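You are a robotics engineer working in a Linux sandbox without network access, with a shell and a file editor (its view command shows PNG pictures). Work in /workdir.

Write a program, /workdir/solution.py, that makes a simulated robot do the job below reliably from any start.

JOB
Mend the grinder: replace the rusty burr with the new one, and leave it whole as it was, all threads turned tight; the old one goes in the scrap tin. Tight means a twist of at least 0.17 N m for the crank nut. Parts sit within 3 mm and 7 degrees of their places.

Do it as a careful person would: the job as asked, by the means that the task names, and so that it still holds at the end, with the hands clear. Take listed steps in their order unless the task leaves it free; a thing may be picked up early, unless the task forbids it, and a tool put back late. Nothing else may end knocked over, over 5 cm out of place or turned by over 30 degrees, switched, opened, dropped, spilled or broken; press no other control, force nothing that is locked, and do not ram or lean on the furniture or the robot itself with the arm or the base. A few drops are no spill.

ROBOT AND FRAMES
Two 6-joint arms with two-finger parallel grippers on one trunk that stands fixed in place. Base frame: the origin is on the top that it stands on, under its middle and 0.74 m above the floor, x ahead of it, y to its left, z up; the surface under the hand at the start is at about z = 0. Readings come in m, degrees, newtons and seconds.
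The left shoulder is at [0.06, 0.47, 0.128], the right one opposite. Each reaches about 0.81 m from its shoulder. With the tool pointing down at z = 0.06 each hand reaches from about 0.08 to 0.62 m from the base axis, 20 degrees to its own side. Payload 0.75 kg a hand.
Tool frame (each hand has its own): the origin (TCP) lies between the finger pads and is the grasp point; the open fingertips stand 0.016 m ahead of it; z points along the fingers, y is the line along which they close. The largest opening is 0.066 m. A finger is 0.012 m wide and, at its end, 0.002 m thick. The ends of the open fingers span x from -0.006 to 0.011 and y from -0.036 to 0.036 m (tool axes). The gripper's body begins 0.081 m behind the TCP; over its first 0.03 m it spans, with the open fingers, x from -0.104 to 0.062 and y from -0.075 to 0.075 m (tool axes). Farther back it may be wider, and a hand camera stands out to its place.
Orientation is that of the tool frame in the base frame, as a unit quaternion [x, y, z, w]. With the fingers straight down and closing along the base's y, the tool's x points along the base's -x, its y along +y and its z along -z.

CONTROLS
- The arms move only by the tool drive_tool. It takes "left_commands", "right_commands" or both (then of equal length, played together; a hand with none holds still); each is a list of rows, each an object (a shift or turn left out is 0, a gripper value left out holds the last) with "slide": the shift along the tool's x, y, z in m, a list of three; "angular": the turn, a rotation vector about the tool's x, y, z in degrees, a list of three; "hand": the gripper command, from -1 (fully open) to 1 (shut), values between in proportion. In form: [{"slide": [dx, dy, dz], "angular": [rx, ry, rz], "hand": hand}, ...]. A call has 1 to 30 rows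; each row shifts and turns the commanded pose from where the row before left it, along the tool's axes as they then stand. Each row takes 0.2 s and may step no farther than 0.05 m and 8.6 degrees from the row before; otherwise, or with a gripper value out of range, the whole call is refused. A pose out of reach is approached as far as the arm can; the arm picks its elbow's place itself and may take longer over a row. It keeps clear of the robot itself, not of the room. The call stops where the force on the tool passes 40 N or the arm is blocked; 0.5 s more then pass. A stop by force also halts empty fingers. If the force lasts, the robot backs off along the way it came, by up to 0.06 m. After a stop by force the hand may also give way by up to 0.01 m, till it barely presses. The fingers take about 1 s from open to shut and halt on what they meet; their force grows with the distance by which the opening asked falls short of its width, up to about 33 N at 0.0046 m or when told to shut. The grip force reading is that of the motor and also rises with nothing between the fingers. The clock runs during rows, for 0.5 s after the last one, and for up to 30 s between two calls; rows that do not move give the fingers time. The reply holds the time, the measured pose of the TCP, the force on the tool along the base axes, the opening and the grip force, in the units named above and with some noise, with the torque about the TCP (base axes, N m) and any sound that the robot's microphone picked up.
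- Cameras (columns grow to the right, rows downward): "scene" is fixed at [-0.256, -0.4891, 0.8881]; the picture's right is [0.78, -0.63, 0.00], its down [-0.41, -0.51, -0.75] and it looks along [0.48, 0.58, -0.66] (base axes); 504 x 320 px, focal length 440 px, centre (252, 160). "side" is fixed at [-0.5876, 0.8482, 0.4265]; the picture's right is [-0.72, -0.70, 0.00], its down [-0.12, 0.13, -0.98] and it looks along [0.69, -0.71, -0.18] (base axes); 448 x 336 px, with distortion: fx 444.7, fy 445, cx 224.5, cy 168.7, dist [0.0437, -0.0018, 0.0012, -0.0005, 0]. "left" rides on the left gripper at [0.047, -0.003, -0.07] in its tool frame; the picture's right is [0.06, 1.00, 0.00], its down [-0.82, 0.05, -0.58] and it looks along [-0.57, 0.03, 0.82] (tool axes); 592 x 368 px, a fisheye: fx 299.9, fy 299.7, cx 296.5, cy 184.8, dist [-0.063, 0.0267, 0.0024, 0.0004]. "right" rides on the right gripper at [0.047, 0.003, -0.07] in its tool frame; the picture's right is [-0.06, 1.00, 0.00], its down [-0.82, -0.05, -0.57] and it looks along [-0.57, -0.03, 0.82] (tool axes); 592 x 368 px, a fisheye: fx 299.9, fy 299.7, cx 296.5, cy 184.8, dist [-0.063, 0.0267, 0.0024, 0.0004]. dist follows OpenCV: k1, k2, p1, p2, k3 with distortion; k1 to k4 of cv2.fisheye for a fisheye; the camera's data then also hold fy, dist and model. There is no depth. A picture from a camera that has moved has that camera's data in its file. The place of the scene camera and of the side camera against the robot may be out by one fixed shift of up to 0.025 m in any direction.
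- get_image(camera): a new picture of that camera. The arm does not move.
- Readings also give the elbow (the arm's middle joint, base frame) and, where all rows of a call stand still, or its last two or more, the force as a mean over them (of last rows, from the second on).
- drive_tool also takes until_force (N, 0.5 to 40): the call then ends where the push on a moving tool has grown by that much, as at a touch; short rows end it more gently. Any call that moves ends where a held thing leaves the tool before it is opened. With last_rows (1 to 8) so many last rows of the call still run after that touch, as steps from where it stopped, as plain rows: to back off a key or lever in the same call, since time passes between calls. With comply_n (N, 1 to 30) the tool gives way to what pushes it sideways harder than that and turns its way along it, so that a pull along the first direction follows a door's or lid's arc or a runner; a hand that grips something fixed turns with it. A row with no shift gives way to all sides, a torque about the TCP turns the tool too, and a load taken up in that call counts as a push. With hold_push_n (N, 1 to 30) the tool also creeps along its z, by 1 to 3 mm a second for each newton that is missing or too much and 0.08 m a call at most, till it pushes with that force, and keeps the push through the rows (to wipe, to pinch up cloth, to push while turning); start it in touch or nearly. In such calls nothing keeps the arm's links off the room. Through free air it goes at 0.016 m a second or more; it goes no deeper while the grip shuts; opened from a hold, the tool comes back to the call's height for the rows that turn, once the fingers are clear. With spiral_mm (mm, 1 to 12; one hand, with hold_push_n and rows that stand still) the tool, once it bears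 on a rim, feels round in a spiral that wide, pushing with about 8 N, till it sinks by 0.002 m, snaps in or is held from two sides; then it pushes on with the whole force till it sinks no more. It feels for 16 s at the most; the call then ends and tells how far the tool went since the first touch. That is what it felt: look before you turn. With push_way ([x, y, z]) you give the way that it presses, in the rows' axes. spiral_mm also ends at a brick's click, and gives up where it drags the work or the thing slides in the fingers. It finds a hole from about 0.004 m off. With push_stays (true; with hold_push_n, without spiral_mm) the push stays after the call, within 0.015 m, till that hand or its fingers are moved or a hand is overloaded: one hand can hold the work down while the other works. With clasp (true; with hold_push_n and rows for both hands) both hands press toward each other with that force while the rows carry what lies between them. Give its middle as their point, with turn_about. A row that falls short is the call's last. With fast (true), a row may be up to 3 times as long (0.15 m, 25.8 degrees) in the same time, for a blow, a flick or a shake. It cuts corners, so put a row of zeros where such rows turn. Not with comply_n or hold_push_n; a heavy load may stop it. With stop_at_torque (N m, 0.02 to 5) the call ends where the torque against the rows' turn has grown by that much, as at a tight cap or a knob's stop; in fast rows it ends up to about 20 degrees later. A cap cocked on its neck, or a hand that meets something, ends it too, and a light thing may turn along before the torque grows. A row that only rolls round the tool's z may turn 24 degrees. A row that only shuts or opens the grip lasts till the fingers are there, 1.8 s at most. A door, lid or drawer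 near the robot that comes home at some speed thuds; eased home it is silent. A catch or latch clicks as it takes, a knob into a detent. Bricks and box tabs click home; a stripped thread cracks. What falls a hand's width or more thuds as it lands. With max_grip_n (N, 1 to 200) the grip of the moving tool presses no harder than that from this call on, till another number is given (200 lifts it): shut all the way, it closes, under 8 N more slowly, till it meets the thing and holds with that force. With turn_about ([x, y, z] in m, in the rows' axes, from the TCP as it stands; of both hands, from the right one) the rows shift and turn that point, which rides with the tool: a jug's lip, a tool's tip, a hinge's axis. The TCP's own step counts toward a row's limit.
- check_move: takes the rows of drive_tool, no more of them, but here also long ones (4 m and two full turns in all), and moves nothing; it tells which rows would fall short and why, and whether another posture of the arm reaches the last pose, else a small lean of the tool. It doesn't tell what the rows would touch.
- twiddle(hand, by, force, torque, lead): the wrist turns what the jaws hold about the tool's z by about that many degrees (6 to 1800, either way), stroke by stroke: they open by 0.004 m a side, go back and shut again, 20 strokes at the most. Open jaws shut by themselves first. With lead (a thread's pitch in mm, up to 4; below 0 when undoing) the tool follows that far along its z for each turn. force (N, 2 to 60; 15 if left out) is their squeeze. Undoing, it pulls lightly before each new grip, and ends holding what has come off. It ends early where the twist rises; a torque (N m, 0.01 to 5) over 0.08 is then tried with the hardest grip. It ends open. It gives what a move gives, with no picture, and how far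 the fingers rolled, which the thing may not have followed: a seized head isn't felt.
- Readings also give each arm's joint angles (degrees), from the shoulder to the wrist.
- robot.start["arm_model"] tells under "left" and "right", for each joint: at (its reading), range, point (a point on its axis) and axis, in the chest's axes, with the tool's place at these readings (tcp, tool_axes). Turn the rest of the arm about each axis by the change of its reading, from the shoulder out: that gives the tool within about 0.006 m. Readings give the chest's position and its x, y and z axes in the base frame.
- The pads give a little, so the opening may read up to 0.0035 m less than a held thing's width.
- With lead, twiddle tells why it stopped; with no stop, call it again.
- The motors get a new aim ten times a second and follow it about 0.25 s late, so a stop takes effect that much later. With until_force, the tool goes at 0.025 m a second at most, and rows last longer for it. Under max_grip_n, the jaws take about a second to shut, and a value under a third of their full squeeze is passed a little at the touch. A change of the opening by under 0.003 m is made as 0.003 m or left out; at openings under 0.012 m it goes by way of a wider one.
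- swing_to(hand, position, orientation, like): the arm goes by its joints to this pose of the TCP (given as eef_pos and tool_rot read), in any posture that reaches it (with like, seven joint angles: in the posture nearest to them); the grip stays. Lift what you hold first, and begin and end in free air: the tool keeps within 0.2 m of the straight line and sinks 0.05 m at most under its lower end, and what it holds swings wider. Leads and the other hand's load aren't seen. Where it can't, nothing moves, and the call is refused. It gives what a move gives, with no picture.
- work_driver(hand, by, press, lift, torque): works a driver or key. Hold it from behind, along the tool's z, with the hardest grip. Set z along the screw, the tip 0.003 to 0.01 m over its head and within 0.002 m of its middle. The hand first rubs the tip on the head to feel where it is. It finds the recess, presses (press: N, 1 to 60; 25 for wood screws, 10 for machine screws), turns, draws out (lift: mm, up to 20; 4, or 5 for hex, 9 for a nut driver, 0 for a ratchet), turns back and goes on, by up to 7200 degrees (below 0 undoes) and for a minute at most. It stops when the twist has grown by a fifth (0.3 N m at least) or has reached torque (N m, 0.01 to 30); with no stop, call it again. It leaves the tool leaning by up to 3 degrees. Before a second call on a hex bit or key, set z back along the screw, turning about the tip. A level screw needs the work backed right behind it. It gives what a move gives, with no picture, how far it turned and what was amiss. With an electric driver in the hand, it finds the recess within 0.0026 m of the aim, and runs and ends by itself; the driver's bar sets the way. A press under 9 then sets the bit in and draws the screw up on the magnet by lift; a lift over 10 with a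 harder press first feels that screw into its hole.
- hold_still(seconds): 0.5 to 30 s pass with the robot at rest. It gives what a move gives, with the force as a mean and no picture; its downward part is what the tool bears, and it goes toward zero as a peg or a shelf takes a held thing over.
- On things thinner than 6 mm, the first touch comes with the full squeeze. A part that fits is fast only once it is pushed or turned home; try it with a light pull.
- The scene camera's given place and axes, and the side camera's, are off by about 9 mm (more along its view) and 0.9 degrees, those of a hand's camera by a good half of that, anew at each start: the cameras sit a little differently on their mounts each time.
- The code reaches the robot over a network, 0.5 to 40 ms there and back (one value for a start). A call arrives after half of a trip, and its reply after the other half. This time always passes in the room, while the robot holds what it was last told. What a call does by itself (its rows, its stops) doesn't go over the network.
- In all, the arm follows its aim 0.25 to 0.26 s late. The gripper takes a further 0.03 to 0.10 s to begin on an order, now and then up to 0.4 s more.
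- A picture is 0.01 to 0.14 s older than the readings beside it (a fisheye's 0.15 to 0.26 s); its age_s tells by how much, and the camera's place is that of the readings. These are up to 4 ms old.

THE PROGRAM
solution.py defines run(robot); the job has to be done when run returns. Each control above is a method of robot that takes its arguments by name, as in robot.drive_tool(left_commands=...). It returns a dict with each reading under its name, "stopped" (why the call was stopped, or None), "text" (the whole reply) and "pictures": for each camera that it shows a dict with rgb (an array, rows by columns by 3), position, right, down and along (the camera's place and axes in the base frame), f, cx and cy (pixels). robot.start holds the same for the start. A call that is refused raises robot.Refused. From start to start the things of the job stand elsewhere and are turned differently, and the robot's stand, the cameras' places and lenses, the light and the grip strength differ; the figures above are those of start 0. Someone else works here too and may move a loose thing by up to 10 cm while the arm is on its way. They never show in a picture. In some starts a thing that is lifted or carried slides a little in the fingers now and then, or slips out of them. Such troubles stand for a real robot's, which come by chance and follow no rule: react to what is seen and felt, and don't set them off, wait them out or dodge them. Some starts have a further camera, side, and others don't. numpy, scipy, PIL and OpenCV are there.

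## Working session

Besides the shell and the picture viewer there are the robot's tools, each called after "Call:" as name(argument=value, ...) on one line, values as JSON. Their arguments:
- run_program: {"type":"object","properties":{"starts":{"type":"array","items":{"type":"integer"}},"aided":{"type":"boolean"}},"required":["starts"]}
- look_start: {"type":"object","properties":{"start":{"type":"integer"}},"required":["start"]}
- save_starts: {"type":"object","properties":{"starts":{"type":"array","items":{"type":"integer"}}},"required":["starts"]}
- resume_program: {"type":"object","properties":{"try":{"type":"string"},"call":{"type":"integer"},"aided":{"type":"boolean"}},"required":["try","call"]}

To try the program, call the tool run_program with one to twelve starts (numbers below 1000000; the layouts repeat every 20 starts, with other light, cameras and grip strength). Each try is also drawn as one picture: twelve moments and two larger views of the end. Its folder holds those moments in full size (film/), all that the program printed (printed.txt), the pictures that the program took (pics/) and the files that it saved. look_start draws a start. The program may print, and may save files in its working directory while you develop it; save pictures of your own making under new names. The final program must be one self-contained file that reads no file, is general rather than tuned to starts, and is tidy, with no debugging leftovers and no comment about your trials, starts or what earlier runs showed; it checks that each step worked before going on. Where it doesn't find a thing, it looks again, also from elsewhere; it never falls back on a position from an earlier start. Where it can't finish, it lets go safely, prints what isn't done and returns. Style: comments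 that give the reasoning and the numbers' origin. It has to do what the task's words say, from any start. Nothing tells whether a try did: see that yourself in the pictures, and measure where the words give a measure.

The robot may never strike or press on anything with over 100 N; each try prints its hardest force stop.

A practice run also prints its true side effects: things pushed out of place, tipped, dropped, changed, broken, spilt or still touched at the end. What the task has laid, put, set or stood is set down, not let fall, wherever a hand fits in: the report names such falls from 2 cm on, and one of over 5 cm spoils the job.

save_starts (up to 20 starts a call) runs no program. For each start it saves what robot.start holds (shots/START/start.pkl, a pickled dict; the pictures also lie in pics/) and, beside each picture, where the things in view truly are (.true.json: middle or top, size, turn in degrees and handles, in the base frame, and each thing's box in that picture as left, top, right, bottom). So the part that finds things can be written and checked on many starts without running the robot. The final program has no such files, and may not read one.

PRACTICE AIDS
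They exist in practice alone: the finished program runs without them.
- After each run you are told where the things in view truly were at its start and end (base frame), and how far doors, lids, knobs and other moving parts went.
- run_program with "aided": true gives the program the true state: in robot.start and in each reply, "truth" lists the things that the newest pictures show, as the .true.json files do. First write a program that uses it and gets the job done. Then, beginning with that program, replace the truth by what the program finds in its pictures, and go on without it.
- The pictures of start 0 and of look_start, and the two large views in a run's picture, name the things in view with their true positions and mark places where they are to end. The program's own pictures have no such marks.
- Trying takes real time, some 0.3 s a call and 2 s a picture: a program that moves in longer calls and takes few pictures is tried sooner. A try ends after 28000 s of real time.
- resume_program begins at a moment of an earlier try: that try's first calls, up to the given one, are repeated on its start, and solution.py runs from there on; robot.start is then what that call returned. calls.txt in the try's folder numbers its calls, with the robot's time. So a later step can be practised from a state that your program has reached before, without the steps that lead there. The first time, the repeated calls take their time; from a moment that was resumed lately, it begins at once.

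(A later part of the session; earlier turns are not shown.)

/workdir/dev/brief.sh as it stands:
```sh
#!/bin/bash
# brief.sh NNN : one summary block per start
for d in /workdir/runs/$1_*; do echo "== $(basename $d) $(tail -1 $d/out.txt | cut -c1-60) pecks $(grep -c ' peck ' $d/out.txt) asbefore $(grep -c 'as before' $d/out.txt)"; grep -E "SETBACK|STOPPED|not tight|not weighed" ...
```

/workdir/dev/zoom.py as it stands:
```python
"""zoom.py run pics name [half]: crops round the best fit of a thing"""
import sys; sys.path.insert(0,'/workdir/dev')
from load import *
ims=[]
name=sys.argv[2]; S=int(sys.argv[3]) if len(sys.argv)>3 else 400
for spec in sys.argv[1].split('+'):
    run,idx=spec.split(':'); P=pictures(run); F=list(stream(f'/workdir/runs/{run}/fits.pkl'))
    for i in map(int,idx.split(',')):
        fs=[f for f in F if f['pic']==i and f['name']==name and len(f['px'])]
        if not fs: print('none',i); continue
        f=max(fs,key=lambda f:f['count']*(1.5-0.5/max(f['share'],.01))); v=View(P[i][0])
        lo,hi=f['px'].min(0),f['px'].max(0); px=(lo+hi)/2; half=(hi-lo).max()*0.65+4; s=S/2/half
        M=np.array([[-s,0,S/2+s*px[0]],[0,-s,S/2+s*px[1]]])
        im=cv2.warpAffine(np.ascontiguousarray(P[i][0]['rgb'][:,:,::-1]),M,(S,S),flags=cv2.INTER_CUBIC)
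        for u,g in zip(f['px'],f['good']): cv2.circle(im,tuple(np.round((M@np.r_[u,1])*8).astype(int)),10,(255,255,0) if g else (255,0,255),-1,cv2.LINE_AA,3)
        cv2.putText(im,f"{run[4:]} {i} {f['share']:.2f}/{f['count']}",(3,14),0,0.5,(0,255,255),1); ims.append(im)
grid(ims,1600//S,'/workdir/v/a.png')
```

Call:
run_program(starts=[32,26,27,31,37,38], aided=true)

```text
start 32: the program ran to its end; ended at 866 s after 558 calls; force stops 0; side effects: none; picture: runs/030_start32/film.png
truly, at the start (base frame, m): new burr middle [0.205, 0.163, 0.011], turned -80.0 degrees; grinder hopper middle [0.295, 0.0, 0.138], turned -90.0 degrees; grinder crank middle [0.295, -0.042, 0.189], turned -90.0 degrees; crank nut middle [0.295, 0.0, 0.188], turned -90.0 degrees; rusty burr middle [0.295, 0.0, 0.108], turned -90.0 degrees; scrap tin top [0.24, -0.174, 0.004], turned -77.0 degrees; grinder drawer middle [0.277, 0.0, 0.028], slid to 0.0 (shut 0.0, open 0.065); scrap tin middle [0.24, -0.174, 0.013], turned -77.0 degrees; leaflet middle [0.555, 0.119, 0.133], turned -99.0 degrees
truly, at the end (base frame, m): new burr middle [0.295, 0.0, 0.108], turned -90.0 degrees; grinder hopper middle [0.295, 0.001, 0.138], turned -90.0 degrees; grinder crank middle [0.295, -0.042, 0.189], turned -91.0 degrees; crank nut middle [0.295, 0.0, 0.189], turned -2.0 degrees; rusty burr middle [0.242, -0.172, 0.015], turned -120.0 degrees; scrap tin top [0.24, -0.174, 0.004], turned -77.0 degrees; scrap tin middle [0.24, -0.174, 0.013], turned -77.0 degrees
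truly, parts that move: grinder drawer slides from 0 (shut) to 65 (open) mm: 0 at the start, 0 to 0 on the way, 0 at the end

start 26: the program ran to its end; ended at 962 s after 650 calls; force stops 0; side effects: none; picture: runs/030_start26/film.png
truly, at the start (base frame, m): new burr middle [0.165, 0.362, 0.011], turned -178.0 degrees; grinder hopper middle [0.195, 0.05, 0.138], turned -90.0 degrees; grinder crank middle [0.195, 0.008, 0.189], turned -90.0 degrees; crank nut middle [0.195, 0.05, 0.188], turned -90.0 degrees; rusty burr middle [0.195, 0.05, 0.108], turned -90.0 degrees; scrap tin top [0.136, -0.172, 0.004], turned -53.0 degrees; leaflet middle [0.435, 0.114, 0.133], turned -94.0 degrees; grinder drawer middle [0.177, 0.05, 0.028], slid to 0.0 (shut 0.0, open 0.065)
truly, at the end (base frame, m): new burr middle [0.196, 0.049, 0.108], turned 90.0 degrees; grinder hopper middle [0.195, 0.05, 0.138], turned -90.0 degrees; grinder crank middle [0.195, 0.008, 0.189], turned -91.0 degrees; crank nut middle [0.195, 0.05, 0.189], turned -1.0 degrees; rusty burr middle [0.134, -0.169, 0.015], turned -90.0 degrees; scrap tin top [0.136, -0.172, 0.004], turned -53.0 degrees
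truly, parts that move: grinder drawer slides from 0 (shut) to 65 (open) mm: 0 at the start, 0 to 0 on the way, 0 at the end
Trying again: the left arm fell short.
Trying again: the new burr does not lie as it did.
Trying again: the new burr is not where it was.
Trying again: the hopper does not lie as it did.

start 27: the program ran to its end; ended at 856 s after 557 calls; force stops 1, the hardest at 42 N; side effects: none; picture: runs/030_start27/film.png
truly, at the start (base frame, m): new burr middle [0.385, 0.011, 0.011], turned -174.0 degrees; grinder hopper middle [0.245, -0.05, 0.138], turned -90.0 degrees; grinder crank middle [0.245, -0.092, 0.189], turned -90.0 degrees; crank nut middle [0.245, -0.05, 0.188], turned -90.0 degrees; rusty burr middle [0.245, -0.05, 0.108], turned -90.0 degrees; scrap tin top [0.388, -0.254, 0.004], turned -89.0 degrees; scrap tin middle [0.388, -0.254, 0.013], turned -89.0 degrees; grinder drawer middle [0.227, -0.05, 0.028], slid to 0.0 (shut 0.0, open 0.065)
truly, at the end (base frame, m): new burr middle [0.245, -0.051, 0.108], turned -90.0 degrees; grinder hopper middle [0.245, -0.05, 0.138], turned -90.0 degrees; grinder crank middle [0.245, -0.092, 0.189], turned -90.0 degrees; crank nut middle [0.245, -0.05, 0.189], turned -18.0 degrees; rusty burr middle [0.389, -0.253, 0.015], turned 150.0 degrees; scrap tin top [0.388, -0.254, 0.004], turned -89.0 degrees; scrap tin middle [0.388, -0.254, 0.013], turned -89.0 degrees
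truly, parts that move: grinder drawer slides from 0 (shut) to 65 (open) mm: 0 at the start, 0 to 0 on the way, 0 at the end
Trying again: the right arm stopped in row 1 (right hand): the force on the tool passed its limit at 42 N (the readings are from after the stop); the commanded pose is now the measured one.

start 31: the program ran to its end; ended at 884 s after 605 calls; force stops 0; side effects: none; picture: runs/030_start31/film.png
truly, at the start (base frame, m): new burr middle [0.219, 0.198, 0.011], turned -88.0 degrees; grinder hopper middle [0.295, 0.05, 0.138], turned -90.0 degrees; grinder crank middle [0.295, 0.008, 0.189], turned -90.0 degrees; crank nut middle [0.295, 0.05, 0.188], turned -90.0 degrees; rusty burr middle [0.295, 0.05, 0.108], turned -90.0 degrees; scrap tin top [0.404, -0.145, 0.004], turned -123.0 degrees; grinder drawer middle [0.277, 0.05, 0.028], slid to 0.0 (shut 0.0, open 0.065); leaflet middle [0.532, 0.181, 0.133], turned -99.0 degrees
truly, at the end (base frame, m): new burr middle [0.296, 0.05, 0.108], turned -90.0 degrees; grinder hopper middle [0.295, 0.05, 0.138], turned -90.0 degrees; grinder crank middle [0.295, 0.008, 0.189], turned -91.0 degrees; crank nut middle [0.295, 0.05, 0.189], turned -40.0 degrees; rusty burr middle [0.403, -0.145, 0.015], turned 121.0 degrees; scrap tin top [0.404, -0.145, 0.004], turned -123.0 degrees; leaflet middle [0.532, 0.181, 0.133], turned -99.0 degrees
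truly, parts that move: grinder drawer slides from 0 (shut) to 65 (open) mm: 0 at the start, 0 to 0 on the way, 0 at the end
Trying again: the hopper slipped out of the fingers.

start 37: the program ran to its end; ended at 826 s after 550 calls; force stops 0; side effects: none; picture: runs/030_start37/film.png
truly, at the start (base frame, m): new burr middle [0.239, 0.185, 0.011], turned -93.0 degrees; grinder hopper middle [0.295, -0.05, 0.138], turned -90.0 degrees; grinder crank middle [0.295, -0.092, 0.189], turned -90.0 degrees; crank nut middle [0.295, -0.05, 0.188], turned -90.0 degrees; rusty burr middle [0.295, -0.05, 0.108], turned -90.0 degrees; scrap tin top [0.252, -0.255, 0.004], turned -81.0 degrees; grinder drawer middle [0.277, -0.05, 0.028], slid to 0.0 (shut 0.0, open 0.065); scrap tin middle [0.252, -0.255, 0.013], turned -81.0 degrees; leaflet middle [0.589, -0.028, 0.133], turned -103.0 degrees
truly, at the end (base frame, m): new burr middle [0.295, -0.05, 0.108], turned -90.0 degrees; grinder hopper middle [0.295, -0.05, 0.138], turned -90.0 degrees; grinder crank middle [0.295, -0.092, 0.189], turned -90.0 degrees; crank nut middle [0.295, -0.05, 0.189], turned -21.0 degrees; rusty burr middle [0.254, -0.255, 0.015], turned -121.0 degrees; scrap tin top [0.252, -0.255, 0.004], turned -81.0 degrees; scrap tin middle [0.252, -0.255, 0.013], turned -81.0 degrees
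truly, parts that move: grinder drawer slides from 0 (shut) to 65 (open) mm: 0 at the start, 0 to 0 on the way, 0 at the end

start 38: the program ran to its end; ended at 928 s after 607 calls; force stops 0; side effects: none; picture: runs/030_start38/film.png
truly, at the start (base frame, m): new burr middle [0.099, 0.261, 0.011], turned -103.0 degrees; grinder hopper middle [0.295, 0.15, 0.138], turned -90.0 degrees; grinder crank middle [0.295, 0.108, 0.189], turned -90.0 degrees; crank nut middle [0.295, 0.15, 0.188], turned -90.0 degrees; rusty burr middle [0.295, 0.15, 0.108], turned -90.0 degrees; scrap tin top [0.347, -0.196, 0.004], turned -122.0 degrees; grinder drawer middle [0.277, 0.15, 0.028], slid to 0.0 (shut 0.0, open 0.065); leaflet middle [0.509, 0.141, 0.133], turned -102.0 degrees; scrap tin middle [0.347, -0.196, 0.013], turned -122.0 degrees
truly, at the end (base frame, m): new burr middle [0.295, 0.149, 0.108], turned -90.0 degrees; grinder hopper middle [0.295, 0.15, 0.138], turned -90.0 degrees; grinder crank middle [0.295, 0.108, 0.189], turned -90.0 degrees; crank nut middle [0.295, 0.15, 0.189], turned -15.0 degrees; rusty burr middle [0.344, -0.196, 0.015], turned -120.0 degrees; scrap tin top [0.347, -0.195, 0.004], turned -122.0 degrees; scrap tin middle [0.347, -0.195, 0.013], turned -122.0 degrees; grinder drawer middle [0.277, 0.15, 0.028], slid to 0.0 (shut 0.0, open 0.065)
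truly, parts that move: grinder drawer slides from 0 (shut) to 65 (open) mm: 0 at the start, 0 to 0 on the way, 0 at the end
```

```bash
cd /workdir; dev/brief.sh 030; grep -B14 -A6 "SETBACK" runs/030_start27/out.txt | cut -c1-170; grep -B6 -A14 "fell short" runs/030_start26/out.txt | cut -c1-190
```

```text
== 030_start26 [650 p80 962s] END 0 961.6 pecks 2 asbefore 0
[272 p39 438s] SETBACK the left arm fell short
[317 p46 497s] SETBACK the new burr does not lie as it did
[330 p49 518s] SETBACK the new burr is not where it was
[395 p58 608s] SETBACK the hopper does not lie as it did
== 030_start27 [557 p66 856s] END 0 856.1 pecks 0 asbefore 1
[119 p15 238s] SETBACK the right arm stopped in row 1 (right hand): the force on the tool passed its limit at 42 N (the readings are from after the st
== 030_start31 [605 p68 884s] END 0 884.0 pecks 3 asbefore 0
[183 p25 313s] SETBACK the hopper slipped out of the fingers
== 030_start32 [558 p64 866s] END 0 865.8 pecks 0 asbefore 1
[521 p57 818s]   not tight 0.09 [0.   0.13 0.15 0.22 0.22 0.19 0.18 0.11 0.11 0.06 0.04] 0.0235
== 030_start37 [550 p62 826s] END 0 825.6 pecks 0 asbefore 1
== 030_start38 [607 p69 928s] END 0 928.1 pecks 3 asbefore 0
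[105 p15 228s]     creep [ 0.52  0.26  7.8  -0.1   0.23 -0.26] 0.0 [0.  0.9 2.9]
[106 p15 228s]     creep [-0.26  0.19  6.58  0.    0.47  0.29] 0.0 [0.8 2.2 2.1]
[107 p15 229s]     creep [ 0.82 -0.04  4.14 -0.01  0.14  0.29] 0.0 [0.7 0.4 1.6]
[108 p15 230s]     creep [ 0.22  0.55  3.02  0.05  0.36 -0.02] 0.0 [-0.8  1.   2.2]
[109 p15 230s]     creep [ 0.11  0.35  2.8   0.09  0.4  -0.  ] 0.8 [-0.8  1.2  1.8]
[110 p15 231s]     creep [-0.13  0.16  0.65  0.03  0.43  0.01] 0.0 [-1.2  1.9  2.1]
[111 p15 232s]     creep [-0.22 -0.07 -0.67  0.04  0.43  0.01] 0.0 [-2.  -1.3  9.4]
[112 p15 233s]     creep [-0.21 -0.05 -0.79  0.08  0.42  0.01] 1.9 [-2.4 -2.5 14.1]
[113 p15 234s]     creep [-0.2   0.04 -1.06  0.11  0.42  0.01] 3.6 [-1.1 -4.3 18.9]
[114 p15 234s]     creep [-0.01  0.56 -1.45  0.23  0.39 -0.01] 5.2 [-2.  -4.7 21.6]
[115 p15 235s]     creep [ 0.18  1.65 -3.31  0.37  0.37 -0.06] 0.0 [-0.7 -5.5 24.7]
[116 p15 236s]     creep [ 0.17  1.65 -3.31  0.37  0.36 -0.12] 2.0 [-2.9 -7.  31.5]
[117 p15 236s]     creep [ 0.18  1.76 -3.34  0.42  0.34 -0.12] 4.0 [-4.  -9.  38.8]
[118 p15 237s]   stopped: stopped in row 1 (right hand): the force on the tool passed its limit at 42 N (the readings are from after the
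[119 p15 238s] SETBACK the right arm stopped in row 1 (right hand): the force on the tool passed its limit at 42 N (the readings are from after the stop); the commanded p
[122 p16 240s]   weigh crank nut [ 0.7   0.06 -2.68  0.26  0.65 -0.  ] 0.96 68
[125 p17 245s]   weigh crank nut [ 0.04 -0.01 -0.06  0.11  0.    0.01] 0.99 69
[128 p17 249s]     creep [ 0.04 -0.53  7.53  0.05  0.17  0.04] 0.0 [-1.   3.3  1.9]
[129 p17 249s]     creep [-0.13 -0.02  6.05  0.05  0.23  0.02] 0.0 [-0.6  0.3  2.7]
[130 p17 250s]     creep [ 0.17  0.61  4.79  0.14  0.21 -0.01] 0.0 [-1.4  0.3  2.8]
[131 p17 251s]     creep [ 0.41  0.13  3.8   0.11  0.22 -0.  ] 0.0 [-0.1  2.9  2.3]
[263 p37 422s]     known new burr 0.84 124
[263 p37 422s]   note new burr at [169.6 363.4   7. ] yaw 91.0 tilt 0.0 | truth@263 [165. 362.  11.] yaw -88.0 tilt 0
[263 p37 422s] plan new burr seat left 3.33 turn -135 lean 15 table 0
[266 p38 431s] parking new burr [0.25 0.34 0.01] -64 1.23 1.23
[270 p39 436s]     known new burr 0.81 131
[270 p39 436s]   note new burr at [168.9 365.1   4. ] yaw 91.6 tilt 0.0 | truth@270 [165. 362.  11.] yaw -88.0 tilt 0
[272 p39 438s] SETBACK the left arm fell short
[275 p39 441s] plan new burr seat left 3.73 turn -150 lean 15 table 0
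[278 p40 447s] parking new burr [0.25 0.34 0.01] -94 1.22 1.25
[282 p41 454s]     known new burr 0.9 149
[282 p41 454s]   note new burr at [167.7 366.1   7.5] yaw 91.1 tilt 0.0 | truth@282 [165. 362.  11.] yaw -88.0 tilt 0
[285 p42 457s]     known new burr 0.75 158
[285 p42 457s]     blob [0.17 0.37 0.01] 0.77 163 3
[285 p42 457s]     blob [0.36 0.29 0.01] 0.65 11 180
[285 p42 457s]     blob [0.35 0.26 0.01] 0.65 11 7
[285 p42 457s]     blob [0.09 0.4  0.01] 0.53 32 90
[285 p42 457s]     blob [0.32 0.28 0.01] 0.62 15 180
[285 p42 457s]     blob [0.13 0.39 0.01] 0.43 42 90
[285 p42 457s]   note new burr at [167.4 365.3   7.6] yaw 91.0 tilt 0.0 | truth@285 [165. 362.  11.] yaw -88.0 tilt 0
[288 p42 466s]   at grip [-0.31  0.11 -0.12  0.05 -0.03 -0.22]
[292 p43 470s]   weigh new burr [ 1.06  0.07 -1.55 -1.84  2.63 -2.82] 0.79 193
```

```bash
cd /workdir && awk '/screw the crank nut/{f=1} f' runs/030_start32/out.txt | grep -E "creep|peck|gate|home|weigh" | cut -c1-150 | head -40; awk '/put the hopper back/{f=1} /put the crank back/{f=0} f' runs/030_start32/out.txt | grep -E "creep|peck|gate|home|weigh" | cut -c1-120 | head -50
```

```text
[433 p56 637s]   weigh crank nut [ 0.29 -0.01 -0.28 -0.21  0.31  0.  ] 0.99 77
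[437 p57 648s]   weigh crank nut [-0.5  -0.01  0.41 -0.15 -4.39  0.03] 0.9 72
[437 p57 648s]   over gate [ 0.18  0.51 22.89  4.08 -1.    0.19] at [294.  -2. 211.] yaw 14.6 tilt 4.2 | truth@437 [295.   2. 212.] yaw 89.0 tilt 1
[438 p57 649s]     creep [-0.32  1.41 21.54  4.24 -0.75  0.3 ] 0.0 [ 6.4 12.4  3.8]
[439 p57 650s]     creep [-0.3   0.99 17.41  3.88 -0.69 -0.01] 0.0 [ 7.2 13.8  4. ]
[440 p57 650s]     creep [ 0.72 -0.92 17.92  3.39 -1.08 -0.2 ] 1.5 [ 5.5 12.1  3.3]
[441 p57 651s]     creep [ 0.08  0.25 14.35  3.63 -0.9   0.04] 0.0 [ 6.2 14.4  4.1]
[442 p57 652s]     creep [-0.07  0.31 12.98  3.75 -0.87  0.06] 0.0 [ 7.1 14.5  4.6]
[443 p57 652s]     creep [-0.26 -0.33 12.36  3.82 -0.92  0.13] 1.4 [ 6.9 12.9  6.2]
[444 p57 653s]     creep [-0.21 -0.26 12.36  4.02 -1.02  0.14] 3.4 [ 7.2 11.5  6.6]
[445 p57 654s]     creep [-0.23 -0.52 12.14  4.16 -1.15  0.14] 5.2 [ 6.6 11.5  6.8]
[446 p57 655s]     creep [ 0.03 -0.71  7.39  3.81 -0.98  0.13] 0.0 [ 6.1 10.5  3.9]
[447 p57 656s]     creep [-0.09 -0.72  7.37  3.86 -0.9   0.13] 1.0 [ 5.3 10.4  3.5]
[448 p57 656s]     creep [-0.06 -0.9   5.59  3.87 -0.91  0.2 ] 0.0 [ 7.3 12.9  6.3]
[449 p57 657s]     creep [-0.06 -0.92  5.56  4.13 -1.06  0.14] 2.0 [ 7.2 11.   7.1]
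[450 p57 658s]     creep [-0.03 -1.02  5.53  4.38 -1.18  0.09] 3.9 [ 6.9 11.4  6.5]
[451 p57 658s]     creep [-0.11 -1.02  5.49  4.66 -1.24  0.17] 5.9 [ 5.7 10.3  8.9]
[452 p57 659s]     creep [-0.11 -1.02  5.45  4.88 -1.36  0.2 ] 7.9 [4.6 9.6 9.8]
[452 p57 659s]   home [-0.11 -1.02  5.45  4.88 -1.36  0.2 ] at [293.8  -3.4 193.6] yaw 14.6 tilt 5.1 | truth@452 [295.   0. 194.] yaw 89.0 tilt 0
[317 p44 507s]   weigh hopper [-0.33  0.1  -0.49 -0.05 -0.1  -0.22] 0.84 235
[323 p45 522s]   weigh hopper [ 0.02 -0.05  0.16  0.11 -0.22 -0.15] 0.69 193
[323 p45 522s]   over gate [ 1.02  0.63 68.08 -0.12 -0.16  0.24] at [294.7  -2.3 206.1] yaw -0.4 tilt 0.2 | truth@323 [2
[325 p45 526s]     creep [ 0.78  0.25 61.8  -0.07 -0.1  -0.06] 1.2 [ 6.8 13.7  1.3]
[326 p45 526s]     creep [ 0.68  0.2  59.13 -0.16 -0.04 -0.08] 0.0 [ 7.4 14.7  1.9]
[327 p45 527s]     creep [ 0.38 -0.67 57.72 -0.2  -0.03 -0.04] 0.0 [ 7.  14.8  1.5]
[328 p45 528s]     creep [-0.84  0.41 57.78  0.12  0.34  0.02] 1.1 [ 3.7  7.4 -1. ]
[329 p45 529s]     creep [-0.06  0.49 57.38  0.13  0.09  0.16] 2.7 [ 6.8 13.   1.5]
[330 p45 529s]     creep [ 0.04  0.59 54.65  0.07  0.1   0.2 ] 0.0 [ 6.6 11.9  1.1]
[331 p45 530s]     creep [ 0.15  0.45 51.11 -0.08  0.17  0.24] 0.0 [ 6.7 12.   1.4]
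[332 p45 531s]     creep [-0.2  -0.47 48.21 -0.09  0.19  0.16] 0.0 [ 7.6 13.7  1.3]
[333 p45 532s]     creep [ 0.5  -0.17 48.71  0.13  0.16 -0.29] 2.5 [ 6.  12.6  0.9]
[334 p45 532s]     creep [ 0.76  0.32 45.92  0.15  0.19 -0.35] 0.0 [ 6.  11.8  0.5]
[335 p45 533s]     creep [-0.09  0.16 43.48  0.08  0.29  0.2 ] 0.0 [ 6.8 12.8  0.7]
[336 p45 534s]     creep [-0.29 -0.2  43.41  0.15  0.27  0.18] 0.9 [ 7.5 13.6 -0.1]
[337 p45 535s]     creep [-0.12  0.36 41.96  0.25  0.23  0.17] 0.0 [ 6.1 12.2  1.4]
[338 p45 535s]     creep [-0.27 -0.38 39.69  0.18  0.25  0.19] 0.0 [ 6.1 12.7  0. ]
[339 p45 536s]     creep [-0.28 -0.35 37.68  0.15  0.28  0.17] 0.0 [ 7.7 13.   0.7]
[341 p45 538s]     creep [ 0.45 -0.37 20.2  -0.14 -0.2  -0.17] 0.0 [ 6.1  9.2 -0.6]
[342 p45 539s]     creep [-0.3  -0.1  15.18  0.05 -0.02  0.03] 0.0 [ 7.2 10.8 -0.2]
[343 p45 540s]     creep [-0.3  -0.04 15.16  0.11  0.02  0.01] 1.0 [ 3.1  4.3 -3.4]
[344 p45 540s]     creep [-0.01  0.12 15.14  0.17 -0.1   0.  ] 3.0 [5.2 8.5 0.5]
[345 p45 541s]     creep [ 0.09  0.21 14.74  0.19 -0.15  0.01] 4.6 [4.6 8.4 1.3]
[346 p45 542s]     creep [ 0.01  0.08 12.15  0.16 -0.12 -0.07] 0.0 [4.3 8.5 0.6]
[347 p45 543s]     creep [ 0.06  0.13 10.87  0.2  -0.15 -0.09] 0.0 [4.5 7.9 0.9]
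[348 p45 543s]     creep [ 0.14  0.13  9.46  0.22 -0.16 -0.11] 0.0 [4.4 8.4 0.1]
[349 p45 544s]     creep [ 0.05  0.12  7.06  0.2  -0.09 -0.07] 0.0 [ 4.4  8.7 -1. ]
[350 p45 545s]     creep [ 0.12  0.2   3.77  0.21 -0.08 -0.16] 0.0 [ 5.7  9.4 -0.7]
[351 p45 546s]     creep [ 0.14  0.23  2.54  0.26 -0.07 -0.18] 0.0 [ 5.6 10.4 -0.9]
[352 p45 546s]     creep [-0.03  0.18  1.15  0.27 -0.08 -0.12] 0.0 [ 5.5 10.5 -0.9]
[353 p45 547s]     creep [ 0.04  0.34  0.51  0.33 -0.12 -0.13] 0.0 [ 5.9 10.2  0.4]
[354 p45 548s]     creep [ 0.04  0.35  0.53  0.37 -0.14 -0.14] 1.0 [ 6.3 11.1  0.6]
[355 p45 548s]     creep [-0.09  0.14  0.52  0.53 -0.25 -0.15] 3.0 [ 6.3 10.7  1.2]
[356 p45 549s]     creep [-0.27  0.23  0.4   0.8  -0.37 -0.09] 4.9 [ 5.1 10.2  2.4]
[357 p45 550s]     creep [-0.28  0.22  0.38  0.91 -0.44 -0.1 ] 6.9 [4.8 8.9 4.2]
[357 p45 550s]   home [-0.28  0.22  0.38  0.91 -0.44 -0.1 ] at [293.5  -2.2 138.4] yaw -0.7 tilt 1.0 | truth@357 [295.  
```

```bash
cd /workdir && grep -hE "weigh crank nut" runs/030_*/out.txt | cut -c1-100 | awk '{print}' | tr -s ' ' | paste - - | cut -c1-190; for s in 26 31 38; do grep -E "peck|over gate" runs/030_start$s/out.txt | grep -B1 peck | cut -c1-190; done; python3 dev/zoom.py 030_start32:56,57 "crank nut" 520
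```

```text
[105 p14 206s] weigh crank nut [-1.28 0.04 0.15 -0.11 -5.05 -0.02] 0.82 63	[109 p15 215s] weigh crank nut [ 0.5 -0.05 -0.42 -0.2 5.59 -0.12] 0.92 67
[558 p74 779s] weigh crank nut [ 0.7 -0.04 -0.68 0.34 0.51 0.04] 0.92 65	[562 p75 790s] weigh crank nut [ 0.03 0.04 -0.04 0.17 0.15 -0.03] 0.96 68
[97 p14 213s] weigh crank nut [-0.87 -0.23 1.14 0.24 -5.23 0.14] 0.92 67	[101 p15 223s] weigh crank nut [ 0.32 0.08 -0.23 -0.17 4.34 -0.17] 0.97 70
[122 p16 240s] weigh crank nut [ 0.7 0.06 -2.68 0.26 0.65 -0. ] 0.96 68	[125 p17 245s] weigh crank nut [ 0.04 -0.01 -0.06 0.11 0. 0.01] 0.99 69
[457 p58 659s] weigh crank nut [-0.26 -0.05 -0.2 0.18 0.34 0.03] 0.96 70	[461 p59 669s] weigh crank nut [ 0.05 -0.01 0.09 -0. 0.37 0.01] 1.0 72
[99 p14 210s] weigh crank nut [-0.72 0.01 -1.15 -0.65 -0.15 -0.01] 0.99 77	[103 p15 221s] weigh crank nut [ 0.03 0.06 -0.02 -0.25 0.13 -0.05] 0.96 76
[514 p62 704s] weigh crank nut [-0.49 0.09 -1.29 0.09 -0.07 -0.05] 0.97 73	[518 p63 715s] weigh crank nut [ 0.13 0.11 -0.11 -0.37 0.2 -0.06] 0.95 72
[102 p14 224s] weigh crank nut [ 0.62 -0.12 -2.25 0.08 0.11 0.07] 0.97 74	[106 p15 235s] weigh crank nut [ 0.06 0.09 -0.14 -0.33 0.1 -0.05] 0.97 73
[433 p56 637s] weigh crank nut [ 0.29 -0.01 -0.28 -0.21 0.31 0. ] 0.99 77	[437 p57 648s] weigh crank nut [-0.5 -0.01 0.41 -0.15 -4.39 0.03] 0.9 72
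[104 p14 221s] weigh crank nut [-0.09 -0.16 -2.16 0.11 -4.94 0.11] 0.89 65	[108 p15 231s] weigh crank nut [ 0.57 0.06 -0.44 -0.15 4.67 -0.15] 0.97 70
[447 p56 636s] weigh crank nut [ 0.21 -0.1 -0.84 0.01 -0.43 0.05] 0.97 69	[455 p57 649s] weigh crank nut [ 0.22 0.03 -0.24 -0.08 0.39 -0.01] 1.0 73
[94 p14 189s] weigh crank nut [-0.24 -0.06 3.16 -0.44 1.15 0.05] 0.93 68	[98 p15 198s] weigh crank nut [-0.08 0.03 0.17 -0.37 0.03 0.06] 0.97 70
[514 p63 744s] weigh crank nut [ 0.27 0. -1.11 0.22 0.08 0. ] 0.93 66	[518 p64 754s] weigh crank nut [ 0.15 -0.07 -0.13 0.38 0.52 0.03] 1.0 71
[487 p69 715s]   over gate [-0.23 -0.04 33.95  0.95 -0.26 -0.37] at [197.6  10.2 222.2] yaw -0.3 tilt 1.0 | truth@487 [195.   8. 223.] yaw 0.0 tilt 1
[505 p69 728s]     peck 1.2 0.0 0.0
[517 p69 738s]     peck -0.5999999999999998 1.0392304845413263 0.0
[416 p57 622s]   over gate [-0.24  3.04 33.25  0.5   0.03 -0.23] at [292.1  11.2 221.9] yaw -0.3 tilt 0.5 | truth@416 [295.  12. 223.] yaw 0.0 tilt 1
[426 p57 629s]     peck 1.2 0.0 0.0
[447 p57 645s]     peck 1.2 0.0 0.0
[459 p57 654s]     peck -0.5999999999999998 1.0392304845413263 0.0
[301 p46 484s]   over gate [ 0.08 -0.17 24.52  0.74  1.87  0.14] at [291.6 152.1 132.5] yaw -179.9 tilt 2.0 | truth@301 [294. 150. 132.] yaw 0.0 tilt 2
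[319 p46 498s]     peck 1.2 0.0 0.0
[330 p46 507s]     peck -0.5999999999999998 1.0392304845413263 0.0
[341 p46 516s]     peck -0.6000000000000004 -1.039230484541326 0.0
```

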